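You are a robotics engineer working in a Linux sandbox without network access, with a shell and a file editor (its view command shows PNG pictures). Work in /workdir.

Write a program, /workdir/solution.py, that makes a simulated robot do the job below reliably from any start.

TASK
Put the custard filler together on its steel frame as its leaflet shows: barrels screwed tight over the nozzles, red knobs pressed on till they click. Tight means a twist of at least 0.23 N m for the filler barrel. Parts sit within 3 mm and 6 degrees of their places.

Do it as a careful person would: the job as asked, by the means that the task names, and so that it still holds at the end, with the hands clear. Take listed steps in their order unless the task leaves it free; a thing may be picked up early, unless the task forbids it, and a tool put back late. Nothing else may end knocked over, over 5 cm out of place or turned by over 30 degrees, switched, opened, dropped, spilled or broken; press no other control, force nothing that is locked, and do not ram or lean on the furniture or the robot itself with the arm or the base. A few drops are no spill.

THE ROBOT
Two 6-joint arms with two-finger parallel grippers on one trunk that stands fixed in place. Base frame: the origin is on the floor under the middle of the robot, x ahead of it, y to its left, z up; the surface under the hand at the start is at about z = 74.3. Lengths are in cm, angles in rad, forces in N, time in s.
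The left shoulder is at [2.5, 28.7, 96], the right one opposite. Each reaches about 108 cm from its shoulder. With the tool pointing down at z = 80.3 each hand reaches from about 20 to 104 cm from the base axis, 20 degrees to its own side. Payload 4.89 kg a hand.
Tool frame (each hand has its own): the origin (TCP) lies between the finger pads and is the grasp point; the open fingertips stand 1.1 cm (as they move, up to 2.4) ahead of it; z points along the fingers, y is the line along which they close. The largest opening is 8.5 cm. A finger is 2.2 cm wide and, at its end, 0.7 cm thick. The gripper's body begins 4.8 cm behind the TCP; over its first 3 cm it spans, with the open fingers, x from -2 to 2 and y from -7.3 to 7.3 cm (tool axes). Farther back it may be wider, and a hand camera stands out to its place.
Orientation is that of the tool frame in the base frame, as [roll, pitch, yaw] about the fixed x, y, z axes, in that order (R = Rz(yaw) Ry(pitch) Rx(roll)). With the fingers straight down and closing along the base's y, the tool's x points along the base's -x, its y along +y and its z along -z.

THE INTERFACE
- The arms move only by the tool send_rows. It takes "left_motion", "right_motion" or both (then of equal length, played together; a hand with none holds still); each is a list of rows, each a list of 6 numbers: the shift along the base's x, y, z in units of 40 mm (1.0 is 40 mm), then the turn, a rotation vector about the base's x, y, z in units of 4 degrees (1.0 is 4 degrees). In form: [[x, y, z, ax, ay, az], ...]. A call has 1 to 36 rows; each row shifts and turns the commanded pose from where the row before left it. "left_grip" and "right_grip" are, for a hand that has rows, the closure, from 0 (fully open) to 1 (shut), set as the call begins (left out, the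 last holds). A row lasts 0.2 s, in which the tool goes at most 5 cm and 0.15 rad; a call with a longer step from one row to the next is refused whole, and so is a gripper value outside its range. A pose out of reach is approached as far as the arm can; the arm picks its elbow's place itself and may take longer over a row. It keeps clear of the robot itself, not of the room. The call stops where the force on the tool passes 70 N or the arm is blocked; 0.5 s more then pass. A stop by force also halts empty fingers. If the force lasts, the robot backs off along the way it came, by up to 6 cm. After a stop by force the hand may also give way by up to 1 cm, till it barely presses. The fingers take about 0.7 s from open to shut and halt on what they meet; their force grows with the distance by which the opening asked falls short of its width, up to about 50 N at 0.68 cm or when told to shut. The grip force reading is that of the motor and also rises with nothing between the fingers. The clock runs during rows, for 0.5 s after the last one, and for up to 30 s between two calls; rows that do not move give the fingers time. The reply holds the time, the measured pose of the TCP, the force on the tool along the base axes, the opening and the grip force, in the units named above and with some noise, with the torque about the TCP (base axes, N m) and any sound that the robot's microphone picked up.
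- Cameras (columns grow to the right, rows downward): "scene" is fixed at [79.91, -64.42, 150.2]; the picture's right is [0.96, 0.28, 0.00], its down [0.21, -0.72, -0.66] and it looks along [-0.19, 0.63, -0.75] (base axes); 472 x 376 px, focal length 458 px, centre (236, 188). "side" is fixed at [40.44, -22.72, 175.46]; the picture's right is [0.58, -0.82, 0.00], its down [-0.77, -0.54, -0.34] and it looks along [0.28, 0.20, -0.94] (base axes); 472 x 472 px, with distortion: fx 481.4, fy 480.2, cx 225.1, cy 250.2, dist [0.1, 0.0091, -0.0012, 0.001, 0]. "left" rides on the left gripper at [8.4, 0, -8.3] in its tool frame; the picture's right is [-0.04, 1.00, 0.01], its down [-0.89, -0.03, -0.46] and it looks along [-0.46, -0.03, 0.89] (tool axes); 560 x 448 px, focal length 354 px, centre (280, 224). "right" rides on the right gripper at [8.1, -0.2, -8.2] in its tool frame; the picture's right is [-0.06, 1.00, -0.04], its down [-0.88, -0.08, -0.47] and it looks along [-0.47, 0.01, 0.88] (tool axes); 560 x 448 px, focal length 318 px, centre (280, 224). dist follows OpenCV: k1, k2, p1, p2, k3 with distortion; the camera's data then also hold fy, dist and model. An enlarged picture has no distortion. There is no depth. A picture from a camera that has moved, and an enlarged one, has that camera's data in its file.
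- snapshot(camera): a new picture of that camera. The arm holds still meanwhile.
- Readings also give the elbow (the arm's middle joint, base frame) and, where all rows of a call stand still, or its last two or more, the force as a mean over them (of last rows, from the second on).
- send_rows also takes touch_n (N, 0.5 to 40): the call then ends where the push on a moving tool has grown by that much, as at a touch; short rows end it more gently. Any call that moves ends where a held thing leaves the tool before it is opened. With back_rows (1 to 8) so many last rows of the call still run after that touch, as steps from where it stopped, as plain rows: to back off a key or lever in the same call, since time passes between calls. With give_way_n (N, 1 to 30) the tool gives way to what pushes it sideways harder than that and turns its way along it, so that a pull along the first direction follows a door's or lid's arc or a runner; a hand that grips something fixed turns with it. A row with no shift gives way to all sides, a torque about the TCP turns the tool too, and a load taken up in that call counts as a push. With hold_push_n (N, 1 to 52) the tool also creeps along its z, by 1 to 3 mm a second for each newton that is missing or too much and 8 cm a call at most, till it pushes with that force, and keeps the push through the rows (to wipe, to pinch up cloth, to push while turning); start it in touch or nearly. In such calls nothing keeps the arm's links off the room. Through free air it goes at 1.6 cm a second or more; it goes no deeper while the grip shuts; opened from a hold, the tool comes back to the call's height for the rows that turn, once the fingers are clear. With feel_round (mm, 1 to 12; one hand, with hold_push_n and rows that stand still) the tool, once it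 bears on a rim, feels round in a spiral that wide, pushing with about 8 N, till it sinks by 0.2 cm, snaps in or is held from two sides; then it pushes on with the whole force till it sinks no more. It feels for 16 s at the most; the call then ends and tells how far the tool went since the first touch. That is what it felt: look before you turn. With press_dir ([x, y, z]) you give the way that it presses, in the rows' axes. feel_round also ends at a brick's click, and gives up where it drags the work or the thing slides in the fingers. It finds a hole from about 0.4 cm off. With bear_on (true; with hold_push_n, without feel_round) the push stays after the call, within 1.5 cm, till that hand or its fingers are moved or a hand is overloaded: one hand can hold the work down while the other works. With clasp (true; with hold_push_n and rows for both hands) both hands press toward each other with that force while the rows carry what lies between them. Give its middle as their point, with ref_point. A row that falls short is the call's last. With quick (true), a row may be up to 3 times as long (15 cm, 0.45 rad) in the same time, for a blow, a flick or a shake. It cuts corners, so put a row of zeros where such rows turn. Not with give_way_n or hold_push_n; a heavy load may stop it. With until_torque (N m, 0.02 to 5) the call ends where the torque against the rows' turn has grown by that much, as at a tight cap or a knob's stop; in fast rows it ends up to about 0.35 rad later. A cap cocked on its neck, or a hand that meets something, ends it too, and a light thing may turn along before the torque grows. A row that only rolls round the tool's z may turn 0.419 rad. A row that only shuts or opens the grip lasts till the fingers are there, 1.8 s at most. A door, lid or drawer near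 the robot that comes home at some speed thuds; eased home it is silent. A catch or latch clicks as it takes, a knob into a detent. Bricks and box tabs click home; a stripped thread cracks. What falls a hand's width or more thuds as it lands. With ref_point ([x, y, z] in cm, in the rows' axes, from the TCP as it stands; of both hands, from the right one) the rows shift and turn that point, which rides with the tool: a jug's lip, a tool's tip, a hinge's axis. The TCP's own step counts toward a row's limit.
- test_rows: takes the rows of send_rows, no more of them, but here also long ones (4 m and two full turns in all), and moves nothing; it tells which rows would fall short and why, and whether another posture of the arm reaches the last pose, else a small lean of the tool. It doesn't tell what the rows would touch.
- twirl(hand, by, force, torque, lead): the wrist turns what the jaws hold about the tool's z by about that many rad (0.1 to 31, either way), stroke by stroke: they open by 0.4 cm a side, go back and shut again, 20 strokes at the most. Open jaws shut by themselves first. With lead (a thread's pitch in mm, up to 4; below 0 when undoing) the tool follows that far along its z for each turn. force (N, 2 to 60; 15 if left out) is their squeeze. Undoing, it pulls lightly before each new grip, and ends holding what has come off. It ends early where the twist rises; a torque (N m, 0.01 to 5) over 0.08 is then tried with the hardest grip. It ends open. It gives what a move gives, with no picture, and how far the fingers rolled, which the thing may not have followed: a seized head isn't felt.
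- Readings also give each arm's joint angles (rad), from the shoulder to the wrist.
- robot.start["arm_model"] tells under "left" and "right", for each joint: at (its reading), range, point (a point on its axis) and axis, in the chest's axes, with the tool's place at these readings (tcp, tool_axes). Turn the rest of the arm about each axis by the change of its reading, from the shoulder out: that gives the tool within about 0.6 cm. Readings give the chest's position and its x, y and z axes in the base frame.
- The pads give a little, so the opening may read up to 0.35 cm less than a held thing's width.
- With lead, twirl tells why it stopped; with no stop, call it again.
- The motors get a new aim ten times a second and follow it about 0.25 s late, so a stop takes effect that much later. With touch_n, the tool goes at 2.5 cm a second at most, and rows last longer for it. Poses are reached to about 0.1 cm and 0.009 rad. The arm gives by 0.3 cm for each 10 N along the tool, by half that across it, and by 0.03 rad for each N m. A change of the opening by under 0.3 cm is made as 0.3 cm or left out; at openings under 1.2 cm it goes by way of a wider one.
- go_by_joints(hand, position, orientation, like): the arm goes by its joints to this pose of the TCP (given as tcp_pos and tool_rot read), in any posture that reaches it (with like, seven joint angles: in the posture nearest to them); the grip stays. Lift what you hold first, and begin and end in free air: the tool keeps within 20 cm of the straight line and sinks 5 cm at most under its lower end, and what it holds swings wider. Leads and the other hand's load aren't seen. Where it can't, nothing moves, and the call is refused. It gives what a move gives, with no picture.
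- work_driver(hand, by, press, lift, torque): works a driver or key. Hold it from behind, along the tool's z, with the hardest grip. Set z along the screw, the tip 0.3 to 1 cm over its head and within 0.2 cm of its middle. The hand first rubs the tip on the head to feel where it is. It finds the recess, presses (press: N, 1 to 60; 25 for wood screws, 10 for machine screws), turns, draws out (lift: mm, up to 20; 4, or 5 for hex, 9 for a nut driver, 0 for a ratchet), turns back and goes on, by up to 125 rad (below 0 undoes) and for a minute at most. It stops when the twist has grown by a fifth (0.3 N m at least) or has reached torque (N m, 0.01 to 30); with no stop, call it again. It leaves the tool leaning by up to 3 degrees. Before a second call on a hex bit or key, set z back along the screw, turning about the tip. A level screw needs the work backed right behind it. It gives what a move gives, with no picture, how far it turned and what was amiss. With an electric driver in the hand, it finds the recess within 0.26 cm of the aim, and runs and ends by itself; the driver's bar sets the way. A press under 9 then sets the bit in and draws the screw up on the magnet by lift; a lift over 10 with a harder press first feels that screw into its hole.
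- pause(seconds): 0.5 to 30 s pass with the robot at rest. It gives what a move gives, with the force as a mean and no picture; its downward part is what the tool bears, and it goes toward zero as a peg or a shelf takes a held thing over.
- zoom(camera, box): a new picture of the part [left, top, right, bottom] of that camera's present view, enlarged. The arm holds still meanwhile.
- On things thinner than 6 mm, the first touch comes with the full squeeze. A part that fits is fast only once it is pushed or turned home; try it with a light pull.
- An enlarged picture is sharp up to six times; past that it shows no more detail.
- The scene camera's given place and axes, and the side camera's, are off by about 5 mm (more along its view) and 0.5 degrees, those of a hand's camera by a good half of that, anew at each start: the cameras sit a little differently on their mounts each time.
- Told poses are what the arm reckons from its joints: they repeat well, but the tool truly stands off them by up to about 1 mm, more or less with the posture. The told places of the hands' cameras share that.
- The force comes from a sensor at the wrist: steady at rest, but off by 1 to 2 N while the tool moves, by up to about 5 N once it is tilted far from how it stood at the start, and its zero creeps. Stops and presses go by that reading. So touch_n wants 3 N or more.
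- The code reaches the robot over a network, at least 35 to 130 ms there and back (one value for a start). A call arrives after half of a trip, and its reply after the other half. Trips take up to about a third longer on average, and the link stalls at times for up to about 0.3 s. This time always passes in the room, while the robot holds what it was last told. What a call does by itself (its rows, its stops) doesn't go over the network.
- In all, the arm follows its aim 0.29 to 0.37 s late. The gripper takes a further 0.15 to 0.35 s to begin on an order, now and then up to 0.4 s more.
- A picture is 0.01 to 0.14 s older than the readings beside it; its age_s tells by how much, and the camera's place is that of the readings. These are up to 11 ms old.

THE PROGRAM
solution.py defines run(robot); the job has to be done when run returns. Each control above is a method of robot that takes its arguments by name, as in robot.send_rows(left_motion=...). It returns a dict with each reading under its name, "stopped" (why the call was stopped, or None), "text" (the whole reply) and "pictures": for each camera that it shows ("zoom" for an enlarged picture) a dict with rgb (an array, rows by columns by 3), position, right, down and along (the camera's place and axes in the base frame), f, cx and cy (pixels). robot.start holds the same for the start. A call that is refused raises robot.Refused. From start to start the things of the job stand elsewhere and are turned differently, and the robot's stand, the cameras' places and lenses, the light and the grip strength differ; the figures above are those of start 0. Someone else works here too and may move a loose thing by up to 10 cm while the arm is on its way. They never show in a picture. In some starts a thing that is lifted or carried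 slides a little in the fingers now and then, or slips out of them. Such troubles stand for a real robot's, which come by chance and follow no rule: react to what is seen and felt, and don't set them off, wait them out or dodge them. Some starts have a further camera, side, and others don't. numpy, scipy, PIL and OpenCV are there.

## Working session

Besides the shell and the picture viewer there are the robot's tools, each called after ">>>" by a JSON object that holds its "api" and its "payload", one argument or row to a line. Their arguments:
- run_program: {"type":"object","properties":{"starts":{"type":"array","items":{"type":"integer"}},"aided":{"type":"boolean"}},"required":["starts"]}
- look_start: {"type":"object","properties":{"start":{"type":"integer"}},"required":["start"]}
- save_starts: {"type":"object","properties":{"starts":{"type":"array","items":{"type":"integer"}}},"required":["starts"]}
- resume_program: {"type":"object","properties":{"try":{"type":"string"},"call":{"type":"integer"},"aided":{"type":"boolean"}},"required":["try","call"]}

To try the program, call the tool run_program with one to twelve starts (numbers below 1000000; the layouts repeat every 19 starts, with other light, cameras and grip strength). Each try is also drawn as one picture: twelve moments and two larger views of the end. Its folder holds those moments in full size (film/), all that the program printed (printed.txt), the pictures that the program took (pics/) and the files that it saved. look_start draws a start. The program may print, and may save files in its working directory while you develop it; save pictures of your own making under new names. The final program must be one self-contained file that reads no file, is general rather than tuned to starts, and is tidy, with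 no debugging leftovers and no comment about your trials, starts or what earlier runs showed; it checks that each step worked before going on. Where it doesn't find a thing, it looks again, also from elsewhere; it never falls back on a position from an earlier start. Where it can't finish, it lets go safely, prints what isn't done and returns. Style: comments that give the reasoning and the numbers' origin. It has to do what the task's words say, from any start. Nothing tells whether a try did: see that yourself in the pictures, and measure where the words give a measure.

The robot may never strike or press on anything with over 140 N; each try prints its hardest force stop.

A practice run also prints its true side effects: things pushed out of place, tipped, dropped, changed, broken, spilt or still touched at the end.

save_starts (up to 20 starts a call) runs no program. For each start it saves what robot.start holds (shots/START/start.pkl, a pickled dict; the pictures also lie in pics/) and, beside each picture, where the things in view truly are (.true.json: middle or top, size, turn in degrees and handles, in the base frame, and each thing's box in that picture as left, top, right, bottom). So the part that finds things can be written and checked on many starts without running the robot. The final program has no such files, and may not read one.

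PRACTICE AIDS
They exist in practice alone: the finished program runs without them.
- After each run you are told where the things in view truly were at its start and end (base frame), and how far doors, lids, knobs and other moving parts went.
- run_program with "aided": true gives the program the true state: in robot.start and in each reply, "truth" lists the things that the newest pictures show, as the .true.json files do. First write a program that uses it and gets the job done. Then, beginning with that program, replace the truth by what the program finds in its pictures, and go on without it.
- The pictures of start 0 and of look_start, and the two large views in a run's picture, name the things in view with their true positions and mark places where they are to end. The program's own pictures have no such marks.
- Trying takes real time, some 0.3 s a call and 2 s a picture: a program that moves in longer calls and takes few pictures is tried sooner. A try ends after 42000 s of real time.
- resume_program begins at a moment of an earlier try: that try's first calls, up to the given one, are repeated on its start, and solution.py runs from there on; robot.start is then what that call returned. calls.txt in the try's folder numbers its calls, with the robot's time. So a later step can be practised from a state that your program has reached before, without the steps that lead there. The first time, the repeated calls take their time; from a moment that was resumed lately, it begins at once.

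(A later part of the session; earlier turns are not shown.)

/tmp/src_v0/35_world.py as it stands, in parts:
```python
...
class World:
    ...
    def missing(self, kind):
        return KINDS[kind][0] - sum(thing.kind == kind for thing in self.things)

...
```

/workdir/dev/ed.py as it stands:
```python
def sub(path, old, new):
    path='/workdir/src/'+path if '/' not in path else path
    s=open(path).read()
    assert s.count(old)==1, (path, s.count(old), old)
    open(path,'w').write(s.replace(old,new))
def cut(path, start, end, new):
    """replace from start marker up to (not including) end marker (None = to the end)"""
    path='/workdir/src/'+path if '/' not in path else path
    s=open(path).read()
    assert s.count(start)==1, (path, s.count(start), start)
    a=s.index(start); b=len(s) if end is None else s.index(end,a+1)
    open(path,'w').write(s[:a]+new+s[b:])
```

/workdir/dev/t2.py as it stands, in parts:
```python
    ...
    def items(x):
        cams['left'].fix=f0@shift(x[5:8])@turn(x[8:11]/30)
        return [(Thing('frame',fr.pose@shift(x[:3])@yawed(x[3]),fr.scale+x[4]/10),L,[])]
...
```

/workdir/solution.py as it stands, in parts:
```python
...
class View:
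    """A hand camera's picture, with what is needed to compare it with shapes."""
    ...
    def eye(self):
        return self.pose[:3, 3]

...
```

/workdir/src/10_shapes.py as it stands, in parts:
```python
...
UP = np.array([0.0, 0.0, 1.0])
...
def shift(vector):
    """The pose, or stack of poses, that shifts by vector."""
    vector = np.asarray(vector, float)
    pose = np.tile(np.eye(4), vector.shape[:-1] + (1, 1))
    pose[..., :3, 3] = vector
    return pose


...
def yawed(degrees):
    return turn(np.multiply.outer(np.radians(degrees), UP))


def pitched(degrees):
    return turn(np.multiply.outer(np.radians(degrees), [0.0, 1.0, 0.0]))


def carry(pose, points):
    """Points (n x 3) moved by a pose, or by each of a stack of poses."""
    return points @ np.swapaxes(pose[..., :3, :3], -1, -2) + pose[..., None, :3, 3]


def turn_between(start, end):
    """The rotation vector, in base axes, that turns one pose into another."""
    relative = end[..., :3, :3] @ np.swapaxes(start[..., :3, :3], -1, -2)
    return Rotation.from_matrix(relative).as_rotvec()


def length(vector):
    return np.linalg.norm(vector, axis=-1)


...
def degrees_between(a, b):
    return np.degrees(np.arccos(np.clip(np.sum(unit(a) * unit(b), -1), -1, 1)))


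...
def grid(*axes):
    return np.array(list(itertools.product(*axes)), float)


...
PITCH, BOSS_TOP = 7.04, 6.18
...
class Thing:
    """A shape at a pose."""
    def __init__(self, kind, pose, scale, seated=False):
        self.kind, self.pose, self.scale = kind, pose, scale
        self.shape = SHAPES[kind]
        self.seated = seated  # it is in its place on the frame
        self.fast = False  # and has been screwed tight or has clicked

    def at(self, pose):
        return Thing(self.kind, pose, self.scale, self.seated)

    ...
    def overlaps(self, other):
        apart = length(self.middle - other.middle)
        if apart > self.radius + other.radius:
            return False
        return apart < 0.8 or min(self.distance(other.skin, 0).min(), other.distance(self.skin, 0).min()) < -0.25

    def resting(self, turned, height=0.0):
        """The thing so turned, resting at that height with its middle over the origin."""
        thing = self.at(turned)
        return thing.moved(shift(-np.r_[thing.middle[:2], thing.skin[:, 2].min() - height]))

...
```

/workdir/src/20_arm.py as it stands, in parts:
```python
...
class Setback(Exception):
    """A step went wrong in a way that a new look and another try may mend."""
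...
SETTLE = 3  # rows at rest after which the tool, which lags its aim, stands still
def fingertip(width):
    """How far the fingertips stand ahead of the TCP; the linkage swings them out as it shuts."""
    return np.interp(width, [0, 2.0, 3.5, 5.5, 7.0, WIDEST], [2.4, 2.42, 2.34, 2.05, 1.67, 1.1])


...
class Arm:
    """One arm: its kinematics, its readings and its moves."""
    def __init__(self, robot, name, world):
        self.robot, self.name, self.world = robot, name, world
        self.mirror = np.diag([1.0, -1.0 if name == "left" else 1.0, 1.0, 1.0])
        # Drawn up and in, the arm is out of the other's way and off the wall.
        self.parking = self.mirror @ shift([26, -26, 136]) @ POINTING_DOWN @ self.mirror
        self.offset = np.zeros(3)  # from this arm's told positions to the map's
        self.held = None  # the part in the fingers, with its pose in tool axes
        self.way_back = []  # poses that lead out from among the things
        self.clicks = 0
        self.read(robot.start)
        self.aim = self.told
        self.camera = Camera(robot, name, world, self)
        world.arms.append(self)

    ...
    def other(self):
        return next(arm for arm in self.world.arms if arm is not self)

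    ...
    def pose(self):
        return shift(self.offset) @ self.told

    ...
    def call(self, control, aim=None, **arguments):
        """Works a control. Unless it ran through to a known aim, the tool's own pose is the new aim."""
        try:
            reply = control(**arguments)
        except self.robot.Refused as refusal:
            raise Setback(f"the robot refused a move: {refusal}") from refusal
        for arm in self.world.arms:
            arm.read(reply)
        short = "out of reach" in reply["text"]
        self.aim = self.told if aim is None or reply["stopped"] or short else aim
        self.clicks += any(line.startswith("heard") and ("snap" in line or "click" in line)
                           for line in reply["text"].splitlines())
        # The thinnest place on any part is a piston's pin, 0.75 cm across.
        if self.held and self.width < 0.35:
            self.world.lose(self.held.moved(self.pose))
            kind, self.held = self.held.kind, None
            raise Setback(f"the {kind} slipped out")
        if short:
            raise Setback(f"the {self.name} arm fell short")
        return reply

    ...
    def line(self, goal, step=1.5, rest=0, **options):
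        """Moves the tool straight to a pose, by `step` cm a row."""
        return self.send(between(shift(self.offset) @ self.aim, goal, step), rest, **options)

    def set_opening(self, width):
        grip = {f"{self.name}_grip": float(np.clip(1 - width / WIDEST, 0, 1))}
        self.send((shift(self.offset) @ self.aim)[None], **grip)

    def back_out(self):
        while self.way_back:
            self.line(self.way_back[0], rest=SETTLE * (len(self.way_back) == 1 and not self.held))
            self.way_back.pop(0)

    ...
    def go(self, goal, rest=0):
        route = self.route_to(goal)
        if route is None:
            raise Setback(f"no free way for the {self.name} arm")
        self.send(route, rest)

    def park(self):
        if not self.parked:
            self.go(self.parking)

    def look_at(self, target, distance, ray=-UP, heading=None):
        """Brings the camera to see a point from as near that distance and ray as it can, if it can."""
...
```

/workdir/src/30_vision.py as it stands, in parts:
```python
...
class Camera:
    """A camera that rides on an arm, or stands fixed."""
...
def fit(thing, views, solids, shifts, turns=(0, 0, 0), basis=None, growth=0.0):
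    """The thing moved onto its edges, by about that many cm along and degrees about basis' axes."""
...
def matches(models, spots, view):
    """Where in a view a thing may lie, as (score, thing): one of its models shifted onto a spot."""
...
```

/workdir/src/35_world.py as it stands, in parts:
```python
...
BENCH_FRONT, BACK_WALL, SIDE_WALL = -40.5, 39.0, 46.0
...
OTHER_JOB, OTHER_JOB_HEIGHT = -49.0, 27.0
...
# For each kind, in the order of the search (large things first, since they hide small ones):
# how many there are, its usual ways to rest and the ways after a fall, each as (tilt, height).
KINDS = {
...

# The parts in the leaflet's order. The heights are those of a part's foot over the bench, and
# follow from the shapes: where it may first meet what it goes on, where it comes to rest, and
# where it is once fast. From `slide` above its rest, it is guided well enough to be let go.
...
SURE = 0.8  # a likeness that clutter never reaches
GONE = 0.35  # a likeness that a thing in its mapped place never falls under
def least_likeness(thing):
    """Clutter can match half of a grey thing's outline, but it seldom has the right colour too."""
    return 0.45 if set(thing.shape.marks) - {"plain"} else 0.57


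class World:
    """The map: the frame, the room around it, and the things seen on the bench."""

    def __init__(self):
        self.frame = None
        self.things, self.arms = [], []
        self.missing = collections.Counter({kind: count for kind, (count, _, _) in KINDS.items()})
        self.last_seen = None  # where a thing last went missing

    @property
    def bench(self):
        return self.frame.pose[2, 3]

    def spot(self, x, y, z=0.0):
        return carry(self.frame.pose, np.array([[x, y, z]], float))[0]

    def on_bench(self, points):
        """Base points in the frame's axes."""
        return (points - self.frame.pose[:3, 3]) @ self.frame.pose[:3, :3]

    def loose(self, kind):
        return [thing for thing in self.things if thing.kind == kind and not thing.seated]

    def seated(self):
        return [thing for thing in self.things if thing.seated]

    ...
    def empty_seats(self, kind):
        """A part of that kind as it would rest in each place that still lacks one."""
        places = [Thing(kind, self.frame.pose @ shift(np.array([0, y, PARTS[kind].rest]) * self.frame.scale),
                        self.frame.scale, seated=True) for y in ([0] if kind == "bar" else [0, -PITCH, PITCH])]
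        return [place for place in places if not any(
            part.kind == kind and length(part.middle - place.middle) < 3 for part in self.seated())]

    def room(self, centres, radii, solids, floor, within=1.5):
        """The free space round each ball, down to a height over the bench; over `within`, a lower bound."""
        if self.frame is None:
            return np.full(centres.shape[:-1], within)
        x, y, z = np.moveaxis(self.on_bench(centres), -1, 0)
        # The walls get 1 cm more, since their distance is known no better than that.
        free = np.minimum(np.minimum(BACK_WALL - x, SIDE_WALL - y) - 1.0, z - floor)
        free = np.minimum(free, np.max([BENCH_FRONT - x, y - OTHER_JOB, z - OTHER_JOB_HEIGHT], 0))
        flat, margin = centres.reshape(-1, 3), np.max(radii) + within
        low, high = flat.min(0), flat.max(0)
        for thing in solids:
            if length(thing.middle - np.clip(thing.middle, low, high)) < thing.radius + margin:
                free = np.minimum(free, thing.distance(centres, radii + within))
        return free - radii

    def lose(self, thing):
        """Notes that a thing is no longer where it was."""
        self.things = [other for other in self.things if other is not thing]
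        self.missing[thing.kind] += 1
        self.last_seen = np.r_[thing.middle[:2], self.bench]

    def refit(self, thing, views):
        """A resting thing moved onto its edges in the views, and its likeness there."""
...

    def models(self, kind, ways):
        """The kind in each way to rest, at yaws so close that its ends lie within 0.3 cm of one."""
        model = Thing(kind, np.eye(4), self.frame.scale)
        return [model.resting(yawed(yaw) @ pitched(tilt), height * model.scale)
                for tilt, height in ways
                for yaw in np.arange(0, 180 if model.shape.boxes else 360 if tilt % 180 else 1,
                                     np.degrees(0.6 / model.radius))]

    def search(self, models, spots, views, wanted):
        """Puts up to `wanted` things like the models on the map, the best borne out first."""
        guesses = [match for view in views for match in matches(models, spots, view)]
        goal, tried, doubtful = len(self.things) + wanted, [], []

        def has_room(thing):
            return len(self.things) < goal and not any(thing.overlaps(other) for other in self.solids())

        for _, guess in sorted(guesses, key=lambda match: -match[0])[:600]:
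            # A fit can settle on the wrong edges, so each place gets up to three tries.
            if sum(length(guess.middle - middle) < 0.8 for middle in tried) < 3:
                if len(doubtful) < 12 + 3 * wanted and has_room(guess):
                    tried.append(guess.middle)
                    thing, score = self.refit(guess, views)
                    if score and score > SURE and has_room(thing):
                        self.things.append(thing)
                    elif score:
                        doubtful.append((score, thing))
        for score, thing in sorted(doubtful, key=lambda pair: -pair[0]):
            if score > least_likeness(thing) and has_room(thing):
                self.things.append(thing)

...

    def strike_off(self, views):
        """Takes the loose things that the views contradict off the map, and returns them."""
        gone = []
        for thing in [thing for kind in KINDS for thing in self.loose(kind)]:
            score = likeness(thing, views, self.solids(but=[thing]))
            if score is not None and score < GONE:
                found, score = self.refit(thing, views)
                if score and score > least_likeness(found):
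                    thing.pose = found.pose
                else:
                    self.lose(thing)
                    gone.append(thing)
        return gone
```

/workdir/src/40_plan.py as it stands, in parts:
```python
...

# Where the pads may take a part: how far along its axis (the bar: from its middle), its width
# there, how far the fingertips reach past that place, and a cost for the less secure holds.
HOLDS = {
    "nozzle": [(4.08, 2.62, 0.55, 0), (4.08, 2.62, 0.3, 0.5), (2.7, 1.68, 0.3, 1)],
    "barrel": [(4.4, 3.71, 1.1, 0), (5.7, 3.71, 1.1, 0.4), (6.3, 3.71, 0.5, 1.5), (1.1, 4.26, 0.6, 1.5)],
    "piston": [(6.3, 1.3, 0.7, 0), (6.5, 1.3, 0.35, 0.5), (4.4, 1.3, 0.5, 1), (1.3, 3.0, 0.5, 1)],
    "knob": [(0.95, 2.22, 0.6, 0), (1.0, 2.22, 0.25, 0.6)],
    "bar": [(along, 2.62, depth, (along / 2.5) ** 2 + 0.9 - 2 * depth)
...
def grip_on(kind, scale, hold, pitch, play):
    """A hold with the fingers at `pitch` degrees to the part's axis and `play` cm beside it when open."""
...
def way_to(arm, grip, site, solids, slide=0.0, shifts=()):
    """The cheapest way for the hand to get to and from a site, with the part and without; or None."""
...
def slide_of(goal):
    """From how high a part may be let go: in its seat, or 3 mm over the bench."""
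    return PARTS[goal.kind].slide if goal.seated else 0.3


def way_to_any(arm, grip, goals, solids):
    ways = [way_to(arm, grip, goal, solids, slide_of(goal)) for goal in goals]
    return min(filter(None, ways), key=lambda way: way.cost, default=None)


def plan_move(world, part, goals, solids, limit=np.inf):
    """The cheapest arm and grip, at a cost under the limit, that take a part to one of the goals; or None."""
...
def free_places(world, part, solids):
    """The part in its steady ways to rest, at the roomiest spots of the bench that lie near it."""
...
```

View /workdir/pics/m1.png

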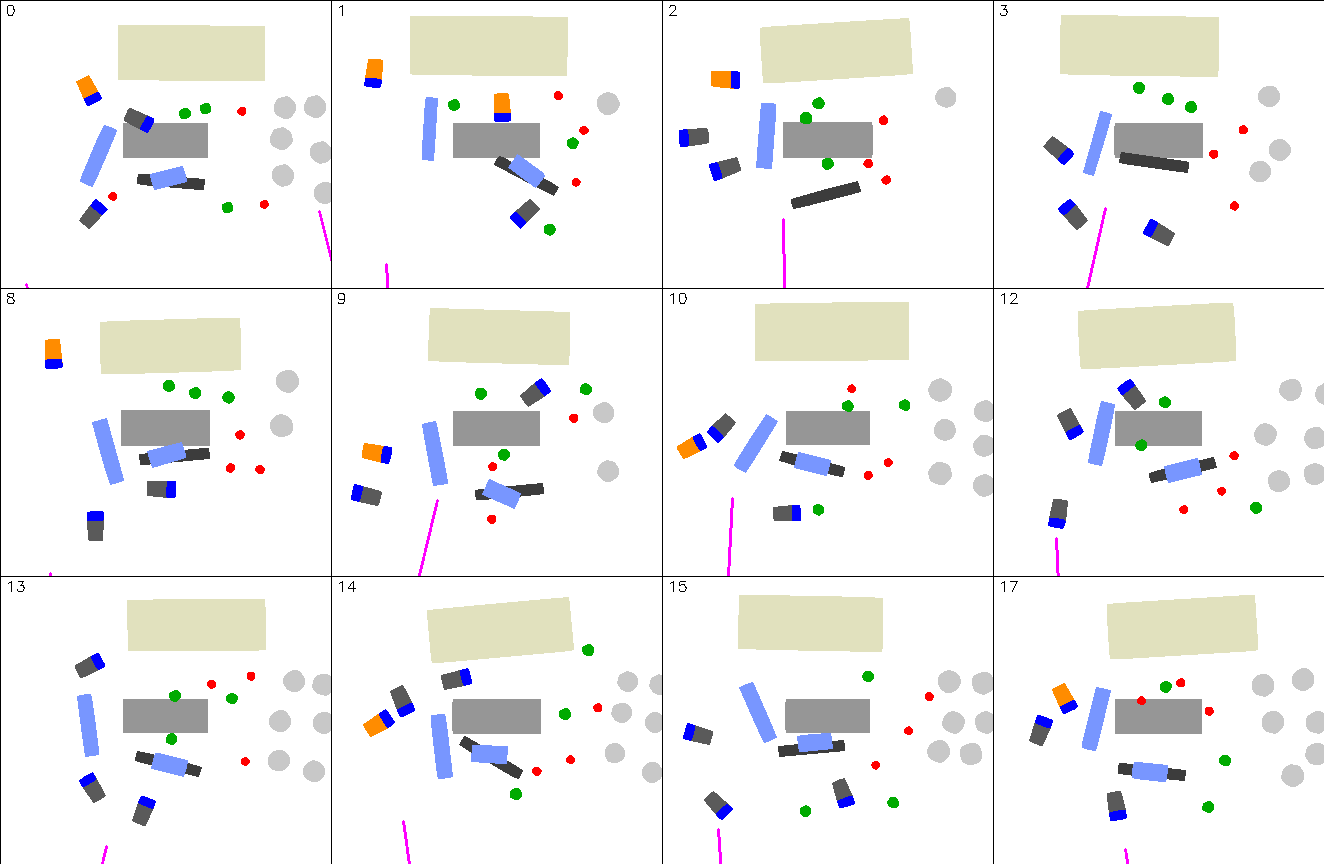

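```bash
cd /workdir && cat > src/50_job.py <<'E'


# ------------------------------------------------------------------------------------- job

class Unfinished(Exception):
    """The job can't go on."""


BENCH_GUESS = 74.3  # the data sheet's bench height; it only aims the first look
TWIST = 0.45  # N m: about twice the 0.23 that counts as tight
TOUCH = 6  # N: well over the force sensor's error on the move
HARDEST_PRESS = 58  # N: over the 49 that a push fit may take, under the 70 that stop the arm


class Job:
    """The steps of the job, each with its check."""

    def __init__(self, robot):
        self.robot, self.world = robot, World()
        self.left, self.right = (Arm(robot, name, self.world) for name in ("left", "right"))
        self.world.scene = Camera(robot, "scene", self.world)

    # Looking

    def find_frame(self):
        """Looks for the frame ahead of the hands, which start on either side of the work."""
        ahead = np.array([72, (self.left.pose[1, 3] + self.right.pose[1, 3]) / 2 + 3, BENCH_GUESS + BOSS_TOP])
        for x, y, slant in ((0, 0, 0.45), (0, 0, 0.2), (5, -15, 0.45), (10, 0, 0.6), (-10, 0, 0.2), (0, 8, 0.45)):
            around = ahead + [x, y, 0]
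            self.left.look_at(around, 55, [slant, 0, -1], 0)
            for camera in (self.left.camera, self.world.scene):
                self.world.frame = find_frame(camera.view(around, 48), around)
                if self.world.frame:
                    return
        raise Unfinished("the frame is not to be seen")

    def calibrate(self):
        """Shows the frame to each camera, to those on the hands from all round; returns the views."""
        world, views = self.world, []
        top = world.spot(0, 0, BOSS_TOP)
        for arm in world.arms:
            for heading, x, y, distance in ((0, 0.1, 0, 36), (0, 0.7, 0.3, 26), (60, 0, 0.6, 25),
                                            (130, -0.3, 0.1, 26), (-60, 0.3, -0.6, 25), (-130, 0.1, -0.1, 26)):
                if arm.look_at(top, distance, world.frame.pose[:3, :3] @ [x, y, -1], world.frame.yaw + heading):
                    views.append(arm.camera.view(top, 21))
            if arm is self.left:
                arm.park()
                views.append(world.scene.view(world.frame.middle, 24))
        world.frame = calibrate(world.frame, views)
        if (likeness(world.frame, views, []) or 0) < 0.7:
            raise Unfinished("the cameras don't agree on where the frame is")
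        return views

    def look(self, target, distance, span, ray=-UP):
        """A view by the arm on that side, or by the one that is out already; none if neither can."""
        for arm in sorted(self.world.arms, key=lambda arm: abs(target[1] - arm.parking[1, 3]) + 25 * arm.parked):
            if arm.look_at(target, distance, ray, self.world.frame.yaw):
                return [arm.camera.view(target, span)]
        return []

    def sweep(self, xs, distance, ray=-UP):
        """Overlapping views of the whole bench, from the right to the left."""
        return [view for row, y in enumerate((-38, -19, 0, 19, 38)) for x in xs[::(-1) ** row]
                for view in self.look(self.world.spot(x, y), distance, 42, ray)]

    def survey(self):
        world = self.world
        self.find_frame()
        # Until the leaflet is seen, an oversized one stands in for it.
        stand_in = Thing("leaflet", world.frame.pose @ shift([15, -2, 0]) @ pitched(30), 1.25)
        world.things = [stand_in]
        views = self.calibrate() + self.sweep((-17, 10), 46)
        world.things = []
        world.find_leaflet(views)
        world.things = world.things or [stand_in]
        world.find_missing(views)

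    def further_views(self):
        """Ever wider rounds of views: where a thing went missing, the whole bench, then aslant."""
        if self.world.last_seen is not None:
            yield [view for ray in ([0.3, 0.25, -1], [-0.1, -0.3, -1])
                   for view in self.look(self.world.last_seen, 36, 36, ray)]
            yield self.sweep((-17, 10), 46)
        yield self.sweep((-28, -4, 22), 42, [0.7, 0, -1])
        for y in (0.8, -0.8):
            yield self.sweep((-10, 14), 40, [-0.3, y, -1])

    def look_for(self, kind):
        """Looks until a loose part of that kind, and all that just went missing, is on the map."""
        world, views = self.world, []
        for more in self.further_views():
            views += more
            world.strike_off(views)
            world.find_seated(kind, views)
            world.find_missing(views)
            if not world.missing[kind]:
                break
        world.last_seen = None
        if world.empty_seats(kind) and not world.loose(kind):
            raise Unfinished(f"a {kind} is not to be found")

    def watch(self, arm, part, span):
        """Makes sure that a part and its neighbours still are where they were, and refines its place."""
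        views = [arm.camera.view(part.middle, span)]
        for thing in self.world.strike_off(views):
            raise Setback(f"a {thing.kind} is no longer where it was")
        found, score = self.world.refit(part, views)
        if score and score > least_likeness(found):
            part.pose = found.pose

    def both_views(self, arm, part):
        return [camera.view(part.middle, 2 * part.radius + 4) for camera in (arm.camera, self.world.scene)]

    def measure_held(self, arm):
        """Finds how the part sits between the pads, along which it may have slid or swung."""
        part, solids = arm.held.moved(arm.pose), self.world.solids()
        views = self.both_views(arm, part)
        pads = arm.pose @ shift((fingertip(arm.width) - 0.6) * UP)
        fits = [fit(part, views, solids, (wide * 0.15, 0.03, wide * 0.15), (0.5, wide * 2, 0.5), pads)
                for wide in (1, 4)]
        scores = [likeness(found, views, solids) or 0 for found in fits]
        found = fits[int(scores[1] > scores[0] + 0.03)]
        if max(scores) > least_likeness(part):
            arm.grip = arm.grip._replace(held=found.moved(np.linalg.inv(arm.pose)))

    def inspect(self, arm, part):
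        """How far, in cm and degrees, a seated part is seen to be off its place on the map."""
        views, solids = self.both_views(arm, part), self.world.solids(but=[part])
        found = fit(part, views, solids, (0.1, 0.1, 0.3), (1.5, 1.5, 0.3))
        if (likeness(found, views, solids) or 0) < GONE:
            return np.inf, np.inf
        return length(found.middle - part.middle), found.tilt

    # Handling

    def reach(self, arm, grip, way):
        """Brings the open fingers around a part."""
        part, planned = way.site, way.site.pose
        tool, near, hover = way.empty
        arm.other.park()
        arm.set_opening(grip.opening)
        arm.go(hover, SETTLE)
        for here, goal, span in ((hover, near, 28), (near, tool, 2 * part.radius + 4)):
            if not part.seated:
                self.watch(arm, part, span)
            moved = part.pose @ np.linalg.inv(planned)
            if length(part.skin - part.at(planned).skin).max() > 0.5:
                raise Setback(f"the {part.kind} isn't quite where it was")
            arm.way_back.insert(0, here)
            if goal is near:
                arm.line(moved @ goal, rest=SETTLE)
            elif arm.line(moved @ goal, 0.45, SETTLE, touch_n=TOUCH):
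                raise Setback(f"the fingers met something beside the {part.kind}")

    def fetch(self, plan):
        arm, part, planned = plan.arm, plan.pick.site, plan.pick.site.pose
        self.reach(arm, plan.grip, plan.pick)
        arm.set_opening(0)
        # The pads give by up to 0.35 cm.
        if not -0.45 < arm.width - plan.grip.width < 0.3:
            arm.set_opening(plan.grip.opening)
            self.world.lose(part)
            raise Setback(f"the fingers missed the {part.kind}")
        self.world.things.remove(part)
        arm.grip = plan.grip
        arm.way_back = list(part.pose @ np.linalg.inv(planned) @ plan.pick.loaded[1:])
        arm.back_out()

    def lower(self, arm, tool, entry, slide):
        """Lowers the held part by feel until it rests; true if that is as deep as it should be."""
        def is_down():
            return arm.pose[2, 3] - tool[2, 3] < slide + 0.3

        def sink(start):
            arm.line(shift((tool[2, 3] - 0.5 - start[2, 3]) * UP) @ start, 0.2, touch_n=TOUCH)

        for _ in range(2):  # the second move takes out what the first one missed
            arm.line(shift((entry + 0.5) * UP) @ tool, 0.45, SETTLE, touch_n=TOUCH)
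        sink(tool)
        if entry and not is_down():
            arm.call(self.robot.send_rows, hold_push_n=10, feel_round=4, press_dir=[0, 0, -1],
                     **{f"{arm.name}_motion": [[0] * 6] * 5})
            if not is_down():
                sink(arm.pose)
        return is_down()

    def deliver(self, arm, goals):
        """Takes the held part to the handiest of the goals and leaves it there."""
        world, kind = self.world, arm.held.kind
        way = way_to_any(arm, arm.grip, goals, world.solids())
        if way is None:
            raise Setback(f"the {kind} can't be set down in this grip")
        part, place = way.site, way.loaded[0] @ arm.held.pose
        entry = part.seated * (PARTS[kind].entry - PARTS[kind].rest) * part.scale
        arm.go(way.loaded[-1])
        arm.way_back = [way.loaded[-1]]
        for _ in range(3):
            arm.line(shift((entry + 2.2) * UP) @ place @ np.linalg.inv(arm.held.pose), 1.0, SETTLE)
            self.measure_held(arm)
            if self.lower(arm, place @ np.linalg.inv(arm.held.pose), entry, slide_of(part)):
                break
        else:
            raise Setback(f"the {kind} doesn't go into its place")
        opening, arm.grip = arm.grip.opening, None
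        world.things.append(part)
        arm.way_back = list(arm.pose @ np.linalg.inv(way.empty[0]) @ way.empty[1:])
        arm.set_opening(opening)
        arm.back_out()
        if not part.seated:
            self.watch(arm, part, 2 * part.radius + 8)
        elif np.any(np.greater(self.inspect(arm, part), (0.3, 6))):
            world.lose(part)
            raise Setback(f"the {kind} didn't stay in its place")

    def reach_from_above(self, part, grip):
        """Brings whichever hand is handier to a seated part."""
        ways = [(way_to(arm, grip, part, self.world.solids(but=[part])), arm) for arm in self.world.arms]
        for way, arm in sorted(filter(all, ways), key=lambda pair: pair[0].cost + pair[1].parked):
            self.reach(arm, grip, way)
            return arm
        raise Unfinished(f"neither hand gets at the {part.kind}")

    def tighten(self, barrel):
        """Screws a barrel down until the wrist feels the twist, and sees that it went all the way."""
        grip = grip_on("barrel", barrel.scale, HOLDS["barrel"][1], 0, 0.8)
        arm = self.reach_from_above(barrel, grip)
        # The collar sinks by 7 mm in under three turns, so the thread's pitch is 2.5 mm.
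        reply = arm.call(self.robot.twirl, hand=arm.name, by=24, force=30, torque=TWIST, lead=2.5)
        arm.set_opening(grip.opening)
        arm.back_out()
        barrel.pose[2, 3] = self.world.bench + PARTS["barrel"].home * barrel.scale
        if "torque asked for" not in (reply["stopped"] or ""):
            raise Setback("the barrel isn't tight yet")
        if np.any(np.greater(self.inspect(arm, barrel), (0.25, 4))):
            raise Setback("the barrel jammed on its thread")
        barrel.fast = True

    def press(self, knob):
        """Presses on a knob's dome with the shut fingertips, harder and harder, until it clicks."""
        arm = self.reach_from_above(knob, grip_on("knob", knob.scale, (2.5, 0, 0, 0), 0, 0))
        start, clicks, unloaded = arm.pose, arm.clicks, arm.force[2]
        # Arm and kit give by 0.55 cm for 10 N, so each step adds about 6 N.
        for depth in np.arange(0.7, 5, 0.35):
            arm.line(shift(-depth * UP) @ start, 0.15)
            if arm.clicks > clicks or arm.force[2] - unloaded > HARDEST_PRESS - 6:
                break
        arm.back_out()
        if arm.clicks == clicks:
            raise Setback("the knob didn't click")
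        knob.fast = True

    # Choosing what to do

    def plan_shift(self, part):
        """A plan, and its goals, to lay a part where it can be taken straight to its seat later."""
        world = self.world
        solids, seats = world.solids(but=[part]), world.empty_seats(part.kind)
        later = world.solids_at(part.kind, but=[part])
        places = free_places(world, part, solids + later)
        handy = (place for place in places if plan_move(world, place, seats, later, EASY))
        for goals in (list(itertools.islice(handy, 5)), places):
            plan = goals and plan_move(world, part, goals, solids)
            if plan:
                return plan, goals
        return None, None

    def boxed_in(self):
        """A loose part so near the frame that it would be much harder to take in its turn than now."""
        world = self.world
        for part in (part for kind in PARTS for part in world.loose(kind)):
            if world.frame.distance(part.skin, 12).min() < 12:
                later = plan_move(world, part, [part], world.solids_at(part.kind, but=[part]))
                if plan_move(world, part, [part], world.solids(but=[part]), later.cost - EASY if later else np.inf):
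                    yield part

    def mount_one(self, kind):
        """Seats the handiest part of a kind or, if all lie awkwardly, lays one out better."""
        world = self.world
        seats = world.empty_seats(kind)
        options = [(plan_move(world, part, seats, world.solids(but=[part])), seats) for part in world.loose(kind)]
        if not any(plan and plan.cost < EASY + 1 for plan, _ in options):
            options += [self.plan_shift(part) for part in world.loose(kind)]
        options = [(plan.cost + EASY * (goals is not seats), plan, goals) for plan, goals in options if plan]
        if not options:
            raise Unfinished(f"no {kind} can be taken without knocking something")
        _, plan, goals = min(options, key=lambda option: option[0])
        self.fetch(plan)
        self.deliver(plan.arm, goals)

    def get_clear(self):
        """Draws the hands out from among the things and lays down what they still hold."""
        for arm in self.world.arms:
            arm.back_out()
            if arm.held:
                self.deliver(arm, free_places(self.world, arm.held.moved(arm.pose), self.world.solids()))

    def work_on(self, kind):
        """Does what is left of the leaflet's step for that kind of part."""
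        world = self.world
        self.get_clear()
        if world.last_seen is not None or world.missing[kind]:
            self.look_for(kind)
        for part in self.boxed_in():
            plan, goals = self.plan_shift(part)
            if plan:
                self.fetch(plan)
                self.deliver(plan.arm, goals)
        while world.undone(kind):
            slack = [part for part in world.seated() if not part.fast]
            if slack:
                {"barrel": self.tighten, "knob": self.press}[kind](slack[0])
            elif world.loose(kind):
                self.mount_one(kind)
            else:
                self.look_for(kind)

    def assemble(self):
        self.survey()
        for kind in PARTS:
            for _ in range(12):
                try:
                    self.work_on(kind)
                    break
                except Setback as setback:
                    print(f"Trying again: {setback}.")
            else:
                raise Unfinished(f"too many setbacks with the {kind}s")

    def finish(self):
        for step in (self.get_clear, self.get_clear, self.left.park, self.right.park):
            try:
                step()
            except Setback as setback:
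                print(f"While getting clear: {setback}.")


def run(robot):
    job = Job(robot)
    try:
        job.assemble()
    except (Unfinished, Setback) as reason:
        print(f"Giving up: {reason}.")
    job.finish()
    undone = [f"{job.world.undone(kind)} x {kind}" for kind in PARTS if job.world.undone(kind)]
    print("Not done: " + ", ".join(undone) if undone else "The custard filler is together.")
E
cd dev && python3 - <<'E'
from ed import *
sub('20_arm.py','''        self.held = None  # the part in the fingers, with its pose in tool axes
''','''        self.grip = None  # while a part is in the fingers
''')
sub('20_arm.py','''    @property
    def parked(self):''','''    @property
    def held(self):
        return self.grip and self.grip.held

    @property
    def parked(self):''')
sub('20_arm.py','kind, self.held = self.held.kind, None','kind, self.grip = self.held.kind, None')
sub('10_shapes.py','self.fast = False  # and has been screwed tight or has clicked','self.fast = kind not in ("barrel", "knob")  # these have yet to be screwed or pressed')
sub('40_plan.py','''

# Where the pads may take''','''
EASY = 3.8  # the cost of a plan that turns a part upright with room all round, and a little more

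# Where the pads may take''')
sub('35_world.py','''    def room(self, centres''','''    def solids_at(self, kind, but):
        """The solids as they will be when the last part of that kind is fetched."""
        earlier = list(PARTS)[:list(PARTS).index(kind)]
        return ([thing for thing in self.solids(but) if thing.seated or thing.kind not in earlier]
                + [place for other in earlier for place in self.empty_seats(other)]
                + self.empty_seats(kind)[:-1])

    def undone(self, kind):
        return KINDS[kind][0] - sum(part.kind == kind and part.fast for part in self.seated())

    def room(self, centres''')
cut('35_world.py','    def search(','    def strike_off','''    def search(self, groups, spots, views, wanted):
        """Puts up to `wanted` things like the models on the map, the best borne out first.

        The models come in groups; a later group is tried only if the earlier ones leave doubt.
        """
        goal, doubtful = len(self.things) + wanted, []

        def has_room(thing):
            return len(self.things) < goal and not any(thing.overlaps(other) for other in self.solids())

        for models in groups:
            guesses = [match for view in views if len(self.things) < goal for match in matches(models, spots, view)]
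            tried, patience = [], len(doubtful) + 12 + 3 * wanted
            for _, guess in sorted(guesses, key=lambda match: -match[0])[:600]:
                # A fit can settle on the wrong edges, so each place gets up to three tries.
                if sum(length(guess.middle - middle) < 0.8 for middle in tried) < 3:
                    if len(doubtful) < patience and has_room(guess):
                        tried.append(guess.middle)
                        thing, score = self.refit(guess, views)
                        if score and score > SURE and has_room(thing):
                            self.things.append(thing)
                        elif score:
                            doubtful.append((score, thing))
        for score, thing in sorted(doubtful, key=lambda pair: -pair[0]):
            if score > least_likeness(thing) and has_room(thing):
                self.things.append(thing)

    def find_leaflet(self, views):
        """Maps the leaflet, which leans back by 30 degrees somewhere behind the frame."""
        spots = carry(self.frame.pose, grid(np.arange(10, 28, 0.35), np.arange(-16, 16, 0.35), [0.56]))
        models = [Thing("leaflet", yawed(self.frame.yaw + yaw) @ pitched(30), scale)
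                  for yaw, scale in grid(np.arange(-9, 10, 1.5), np.arange(0.9, 1.11, 0.025))]
        self.search([models], spots, views, 1)

    def find_missing(self, views):
        """Searches the views for whatever the map lacks."""
        spots = carry(self.frame.pose, grid(np.arange(BENCH_FRONT, BACK_WALL, 0.35),
                                            np.arange(OTHER_JOB, SIDE_WALL, 0.35), [0]))
        for kind in +self.missing:
            known = len(self.things)
            self.search([self.models(kind, *way) for way in KINDS[kind][1]], spots, views, self.missing[kind])
            self.missing[kind] -= len(self.things) - known

    def find_seated(self, kind, views):
        """Sees whether a missing part has fallen right into its place."""
        for place in self.empty_seats(kind):
            found = fit(place, views, self.solids(), (0.05, 0.05, 0.05))
            near = length(found.middle - place.middle) < 0.3
            if self.missing[kind] and near and (likeness(found, views, self.solids()) or 0) > 0.7:
                self.things.append(place)
                self.missing[kind] -= 1

''')
cut('35_world.py','    def models(','    def search(','''    def models(self, kind, tilt, height):
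        """The kind in a way to rest, at yaws so close that its ends lie within 0.3 cm of one."""
        model = Thing(kind, np.eye(4), self.frame.scale)
        return [model.resting(yawed(yaw) @ pitched(tilt), height * model.scale)
                for yaw in np.arange(0, 180 if model.shape.boxes else 360 if tilt % 180 else 1,
                                     np.degrees(0.6 / model.radius))]

''')
cut('35_world.py','# how many there are','''
# The parts in the leaflet''','''# how many there are, and its ways to rest as (tilt, height), the likeliest first.
KINDS = {
    "rack": (1, [(0, 0), (90, 0)]),
    "bar": (1, [(0, 1.4), (0, 0), (90, 0)]),
    "barrel": (3, [(93, 0), (0, 0), (180, 0)]),
    "rest": (1, [(0, 0)]),
    "mould": (6, [(0, 0)]),
    "piston": (3, [(0, 0), (90, 0)]),
    "nozzle": (3, [(0, 0), (77, 0), (180, 0)]),
    "knob": (3, [(0, 0), (90, 0), (129, 0), (180, 0)]),
}
''')
sub('35_world.py','{kind: count for kind, (count, _, _) in KINDS.items()}','{kind: count for kind, (count, _) in KINDS.items()}')
sub('50_job.py','''        arm.go(way.loaded[-1])
''','''        clicks = arm.clicks
        arm.go(way.loaded[-1])
''')
sub('50_job.py','''        world.things.append(part)
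''','''        part.fast |= kind == "knob" and part.seated and arm.clicks > clicks
        world.things.append(part)
''')
E
cat > hook.py <<'E'


# ---- development hook (not part of the final program)
import pickle as _pk, time as _time, traceback as _tb
np.set_printoptions(precision=2, suppress=True, linewidth=200)
_VIEWS = []; _LAST = {}; _LOG = []
_NAMES = {'bar': 'push bar', 'nozzle': 'steel nozzle', 'piston': 'white piston', 'barrel': 'filler barrel', 'knob': 'red knob', 'rack': 'nozzle rack', 'rest': 'bar rest', 'mould': 'small nylon mould'}
def _say(*a):
    if not _LOG: _LOG.append(open('notes.txt', 'w'))
    print(_LAST.get('n'), f"{_LAST.get('t', 0):.0f}s", *a, file=_LOG[0], flush=True)
def _err(thing):
    c = [t for t in _LAST.get('truth') or [] if t['name'] == _NAMES.get(thing.kind)]
    if not c: return ''
    t = min(c, key=lambda t: length(thing.middle - t['centre']))
    return f"err {thing.middle - t['centre']} tilt {thing.tilt:.1f}/{t['tilt']}"
def _state(w):
    return dict(frame=w.frame and (w.frame.pose.copy(), w.frame.scale), things=[(t.kind, t.pose.copy(), t.scale, t.seated, t.fast) for t in w.things], missing=dict(w.missing), last_seen=w.last_seen,
        fix={c.name: c.fix.copy() for c in [a.camera for a in w.arms] + [w.scene]}, offset={a.name: a.offset.copy() for a in w.arms}, tool={a.name: a.pose.copy() for a in w.arms},
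        held={a.name: (a.held.kind, a.held.pose.copy(), a.grip.width, a.grip.opening) for a in w.arms if a.held}, width={a.name: a.width for a in w.arms}, way_back={a.name: list(a.way_back) for a in w.arms})
_vinit = View.__init__
def _vnew(self, picture, camera):
    _vinit(self, picture, camera)
    _VIEWS.append(dict(n=_LAST.get('n'), tag='/'.join(f.name for f in _tb.extract_stack()[-7:-2] if not f.name.startswith(('_', '<'))), hand=camera.name, balls=np.float32(self.robot_balls),
        pic={k: v for k, v in picture.items() if k != 'rgb'}, truth=_LAST.get('newest'), **_state(camera.world)))
    if len(_VIEWS) % 10 == 0: _pk.dump(_VIEWS, open('views.pkl', 'wb'))
View.__init__ = _vnew
def _wrap(cls, name):
    def deco(f):
        old = getattr(cls, name); setattr(cls, name, lambda *a, **k: f(old, *a, **k))
    return deco
_lk = likeness
def likeness(*a, **k):
    r = _lk(*a, **k); _LAST.setdefault('like', []).append((a[0].kind[:3], r and round(float(r), 2))); return r
def _likes():
    return ' '.join(f'{k}{v}' for k, v in _LAST.pop('like', [])[-14:])
@_wrap(Job, 'survey')
def _f(old, job):
    old(job); w = job.world; _likes()
    _say('SURVEY', w.frame.pose[:3, 3], f'{w.frame.yaw:.1f} {w.frame.scale:.3f}', 'missing', dict(+w.missing))
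@_wrap(Job, 'look_for')
def _f(old, job, kind):
    w = job.world; before = list(w.things); _say('LOOK_FOR', kind, dict(+w.missing))
    try: old(job, kind)
    finally: _say('  found', [(t.kind, t.middle, _err(t)) for t in w.things if t not in before], 'missing', dict(+w.missing), _likes())
@_wrap(Job, 'fetch')
def _f(old, job, plan):
    p = plan.pick.site
    _say('FETCH', p.kind, p.middle, plan.arm.name, f'cost {plan.cost:.1f} grip {plan.grip.cost:.1f} pick {plan.pick.cost:.1f} tilt {degrees_between(plan.pick.empty[0][:3, 2], -UP):.0f}', 'out', plan.pick.loaded[-2][:3, 3] - plan.pick.loaded[0][:3, 3])
    old(job, plan); _say(f'  width {plan.arm.width} / {plan.grip.width:.2f}')
@_wrap(Job, 'watch')
def _f(old, job, arm, part, span):
    m = part.middle; _likes()
    try: old(job, arm, part, span)
    finally: _say('  watch', part.middle - m, _err(part), _likes())
@_wrap(Job, 'measure_held')
def _f(old, job, arm, *a):
    h = arm.held; _likes(); r = old(job, arm, *a)
    _say('  held', arm.held.pose[:3, 3] - h.pose[:3, 3], np.degrees(turn_between(h.pose, arm.held.pose)).round(1), 'before', _err(h.moved(arm.pose)), 'after', _err(arm.held.moved(arm.pose)), _likes()); return r
@_wrap(Job, 'lower')
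def _f(old, job, arm, tool, *a):
    _LAST['felt'] = ''; r = old(job, arm, tool, *a)
    _say('  lower', r, arm.pose[:3, 3] - tool[:3, 3], f'tilt {degrees_between(tool[:3, 2], -UP):.0f}', 'seat' if a[0] else 'BENCH', _LAST['felt']); return r
@_wrap(Job, 'inspect')
def _f(old, job, arm, part):
    _likes(); r = old(job, arm, part); _say('  inspect', np.array(r), _err(part), _likes()); return r
@_wrap(Job, 'press')
def _f(old, job, knob):
    _LAST['fmax'] = 0
    try: old(job, knob)
    finally: _say('  press', _LAST['fmax'])
_sinit = Setback.__init__
Setback.__init__ = lambda self, text: (_say('SETBACK', text), _sinit(self, text))[1]
class _Spy:
    def __init__(s, robot):
        s._r = robot; s.start = robot.start; s.Refused = robot.Refused; s.log = open('trace.txt', 'w'); s.n = 0; s.t = {}
    def __getattr__(s, name):
        def call(**k):
            t = _time.time(); s.n += 1
            try: r = getattr(s._r, name)(**k)
            except s.Refused as e:
                s.log.write(f'{s.n} {name} REFUSED {e}\n'); raise
            s.t[name] = s.t.get(name, 0) + _time.time() - t
            _LAST.update(n=s.n, t=r.get('time_s', _LAST.get('t', 0)))
            if name == 'zoom':
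                _LAST['newest'] = r.get('truth') or []
                _LAST['truth'] = _LAST['newest'] + (_LAST.get('truth', []) if k['camera'] == 'scene' else [])
            hand = k.get('hand') or k.get('camera') or ('left' if 'left_motion' in k else 'right')
            extra = [l[:150] for l in r['text'].split('\n') if not l.startswith(('left_', 'right_', 'chest', 'time_s')) and 'joints allow' not in l]
            args = {a: (len(v) if 'motion' in a else round(v, 2) if isinstance(v, float) else v) for a, v in k.items()}
            state = ' '.join(str(r.get(x, '')) for x in ['time_s'] + [hand + '_' + x for x in ('tcp_pos', 'width', 'grasp_force', 'contact_force', 'ft_torque')])
            if hand + '_contact_force' in r: _LAST['fmax'] = max(_LAST.get('fmax', 0), r[hand + '_contact_force'][2])
            if 'feel_round' in k: _LAST['felt'] = f'FELT {extra}'
            if name == 'twirl' or 'heard' in r['text']: _say('  ', name, extra)
            who = '/'.join([f.name for f in _tb.extract_stack()[:-1] if f.name not in ('send', 'call') and not f.name.startswith(('_', '<'))][-3:])
            s.log.write(f'{s.n} {who} {name} {args} {state} {extra}\n'); s.log.flush()
            r.pop('truth', None)
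            return r
        return call
_run = run
def run(robot):
    spy = _Spy(robot); t = _time.time()
    try: _run(spy)
    finally:
        _pk.dump(_VIEWS, open('views.pkl', 'wb'))
        _say('real', round(_time.time() - t), 'cpu', round(_time.process_time()), {k: round(v) for k, v in spy.t.items()}, 'views', len(_VIEWS))
E
cd .. && dev/build.sh && (python3 -m pyflakes solution.py 2>/dev/null | head)
```

```text
(no output)
```

>>> {"api": "run_program", "payload": {
  "starts": [0,16,7],
  "aided": true
}}

```text
start 0: the program ran to its end; ended at 346 s after 162 calls; force stops 0; side effects: none; picture: runs/011_start0/film.png
truly, at the start (base frame, cm): push bar middle [62.0, -3.9, 76.4], turned -109.0 degrees; steel nozzle middle [68.7, -20.6, 76.6], turned -10.0 degrees; white piston middle [51.2, -17.4, 79.0], turned -41.0 degrees; steel nozzle middle [48.8, -9.6, 76.6], turned -12.0 degrees; white piston middle [79.4, -18.2, 79.0], turned -101.0 degrees; steel nozzle middle [76.8, 20.6, 76.6], turned -72.0 degrees; white piston middle [79.4, -12.3, 79.0], turned 135.0 degrees; filler barrel middle [58.5, 19.3, 76.4], turned 125.0 degrees; red knob middle [62.0, 12.7, 75.3], turned 157.0 degrees; filler barrel middle [92.2, 12.1, 76.4], turned 12.0 degrees; red knob middle [76.1, -27.8, 75.3], turned -17.0 degrees; filler barrel middle [80.8, 0.5, 76.4], turned 50.0 degrees; red knob middle [49.6, -27.5, 75.3], turned -71.0 degrees; nozzle rack middle [73.9, 13.8, 75.9], turned -127.0 degrees; bar rest middle [63.0, -3.4, 75.1], turned -90.0 degrees; small nylon mould middle [66.1, -36.6, 76.1], turned -120.0 degrees
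truly, at the end (base frame, cm): push bar middle [62.0, -3.9, 76.4], turned -109.0 degrees; steel nozzle middle [73.5, -5.3, 79.1], turned -54.0 degrees; white piston middle [51.2, -17.4, 79.0], turned -41.0 degrees; steel nozzle middle [75.3, 1.5, 79.1], turned -57.0 degrees; white piston middle [79.4, -18.2, 79.0], turned -101.0 degrees; steel nozzle middle [71.7, -12.2, 79.1], turned -136.0 degrees; white piston middle [79.4, -12.3, 79.0], turned 135.0 degrees; filler barrel middle [58.5, 19.3, 76.4], turned 125.0 degrees; red knob middle [62.0, 12.7, 75.3], turned 157.0 degrees; filler barrel middle [92.2, 12.1, 76.4], turned 12.0 degrees; red knob middle [76.1, -27.8, 75.3], turned -17.0 degrees; filler barrel middle [80.8, 0.5, 76.4], turned 50.0 degrees; red knob middle [49.6, -27.5, 75.3], turned -71.0 degrees
Trying again: no free way for the right arm.
Trying again: no free way for the right arm.
Trying again: no free way for the right arm.
Trying again: no free way for the right arm.
Trying again: no free way for the right arm.
Trying again: no free way for the right arm.
Trying again: no free way for the right arm.
Trying again: no free way for the right arm.
Trying again: no free way for the right arm.
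Trying again: no free way for the right arm.
Trying again: no free way for the right arm.
Trying again: no free way for the right arm.
Giving up: too many setbacks with the barrels.
Not done: 3 x barrel, 3 x piston, 1 x bar, 3 x knob

start 16: the program ran to its end; ended at 1120 s after 512 calls; force stops 0; side effects: none; picture: runs/011_start16/film.png
truly, at the start (base frame, cm): push bar middle [57.2, 10.3, 75.7], turned -82.0 degrees; steel nozzle middle [78.4, 10.0, 75.9], turned 15.0 degrees; white piston middle [65.8, 6.2, 78.4], turned 140.0 degrees; steel nozzle middle [84.0, 4.6, 75.9], turned 35.0 degrees; white piston middle [78.6, -4.7, 78.4], turned -82.0 degrees; steel nozzle middle [50.4, 19.3, 75.9], turned 45.0 degrees; white piston middle [84.3, 14.0, 78.4], turned -93.0 degrees; filler barrel middle [54.1, 35.2, 75.7], turned -109.0 degrees; red knob middle [61.6, -15.6, 74.7], turned 111.0 degrees; filler barrel middle [84.1, 22.2, 75.7], turned 157.0 degrees; red knob middle [69.9, -11.8, 74.7], turned 9.0 degrees; filler barrel middle [70.0, 35.2, 75.7], turned -97.0 degrees; red knob middle [52.4, 4.6, 74.7], turned -140.0 degrees; nozzle rack middle [70.2, 25.9, 75.2], turned -91.0 degrees; bar rest middle [59.1, 9.0, 74.4], turned -96.0 degrees; small nylon mould middle [66.9, -22.0, 75.3], turned -117.0 degrees
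truly, at the end (base frame, cm): push bar middle [72.6, 9.0, 89.1], turned -96.0 degrees; steel nozzle middle [71.9, 1.7, 78.4], turned -40.0 degrees; white piston middle [72.6, 8.9, 85.8], turned 89.0 degrees; steel nozzle middle [72.6, 8.9, 78.4], turned -21.0 degrees; white piston middle [71.9, 1.8, 85.8], turned -138.0 degrees; steel nozzle middle [73.3, 16.1, 78.4], turned -24.0 degrees; white piston middle [73.3, 16.1, 85.8], turned -164.0 degrees; filler barrel middle [72.6, 8.9, 82.7], turned 56.0 degrees; red knob middle [71.9, 1.8, 90.7], turned 75.0 degrees; filler barrel middle [73.3, 16.1, 82.7], turned 65.0 degrees; red knob middle [72.6, 8.9, 90.7], turned -36.0 degrees; filler barrel middle [71.9, 1.8, 82.7], turned 44.0 degrees; red knob middle [73.3, 16.1, 90.7], turned 174.0 degrees
Trying again: the piston doesn't go into its place.
The custard filler is together.

start 7: the program ran to its end; ended at 859 s after 400 calls; force stops 0; side effects: none; picture: runs/011_start7/film.png
truly, at the start (base frame, cm): push bar middle [69.4, 16.3, 76.4], turned -88.0 degrees; steel nozzle middle [58.5, 3.6, 76.7], turned -177.0 degrees; white piston middle [79.4, 9.6, 79.2], turned -14.0 degrees; steel nozzle middle [62.1, 7.5, 76.7], turned 83.0 degrees; white piston middle [58.2, 11.5, 79.2], turned 110.0 degrees; steel nozzle middle [89.2, 26.7, 76.7], turned -64.0 degrees; white piston middle [55.1, 0.5, 79.2], turned 98.0 degrees; filler barrel middle [74.9, 42.9, 76.5], turned -91.0 degrees; red knob middle [79.6, -0.9, 75.3], turned -77.0 degrees; filler barrel middle [51.2, 24.0, 76.5], turned -42.0 degrees; red knob middle [85.9, 12.4, 75.3], turned 159.0 degrees; filler barrel middle [92.2, 48.8, 76.5], turned -157.0 degrees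; red knob middle [59.2, -5.1, 75.3], turned 102.0 degrees; nozzle rack middle [72.4, 32.8, 75.9], turned -102.0 degrees; small nylon mould middle [60.2, -13.1, 75.9], turned -96.0 degrees; small nylon mould middle [54.2, -29.8, 75.9], turned -118.0 degrees
truly, at the end (base frame, cm): push bar middle [41.3, -10.3, 74.9], turned 127.0 degrees; steel nozzle middle [74.1, 7.9, 79.3], turned 151.0 degrees; white piston middle [79.4, 9.6, 79.2], turned -14.0 degrees; steel nozzle middle [76.3, 22.7, 79.3], turned -5.0 degrees; white piston middle [58.2, 11.5, 79.2], turned 110.0 degrees; steel nozzle middle [75.2, 15.4, 79.3], turned -152.0 degrees; white piston middle [55.1, 0.5, 79.2], turned 98.0 degrees; filler barrel middle [76.2, 22.8, 83.8], turned 169.0 degrees; red knob middle [79.6, -0.9, 75.3], turned -77.0 degrees; filler barrel middle [75.2, 15.3, 83.8], turned 171.0 degrees; red knob middle [85.9, 12.4, 75.3], turned 159.0 degrees; filler barrel middle [87.2, 49.5, 76.5], turned 113.0 degrees; red knob middle [59.2, -5.1, 75.3], turned 102.0 degrees
Trying again: the nozzle slipped out.
Trying again: a barrel is no longer where it was.
Trying again: the barrel isn't tight yet.
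Trying again: the barrel isn't tight yet.
Trying again: the barrel jammed on its thread.
Trying again: the barrel jammed on its thread.
Trying again: the barrel jammed on its thread.
Trying again: a barrel is no longer where it was.
Trying again: a barrel is no longer where it was.
Trying again: a barrel is no longer where it was.
Trying again: a barrel is no longer where it was.
Trying again: a barrel is no longer where it was.
Trying again: a barrel is no longer where it was.
Giving up: too many setbacks with the barrels.
Not done: 1 x barrel, 3 x piston, 1 x bar, 3 x knob
```

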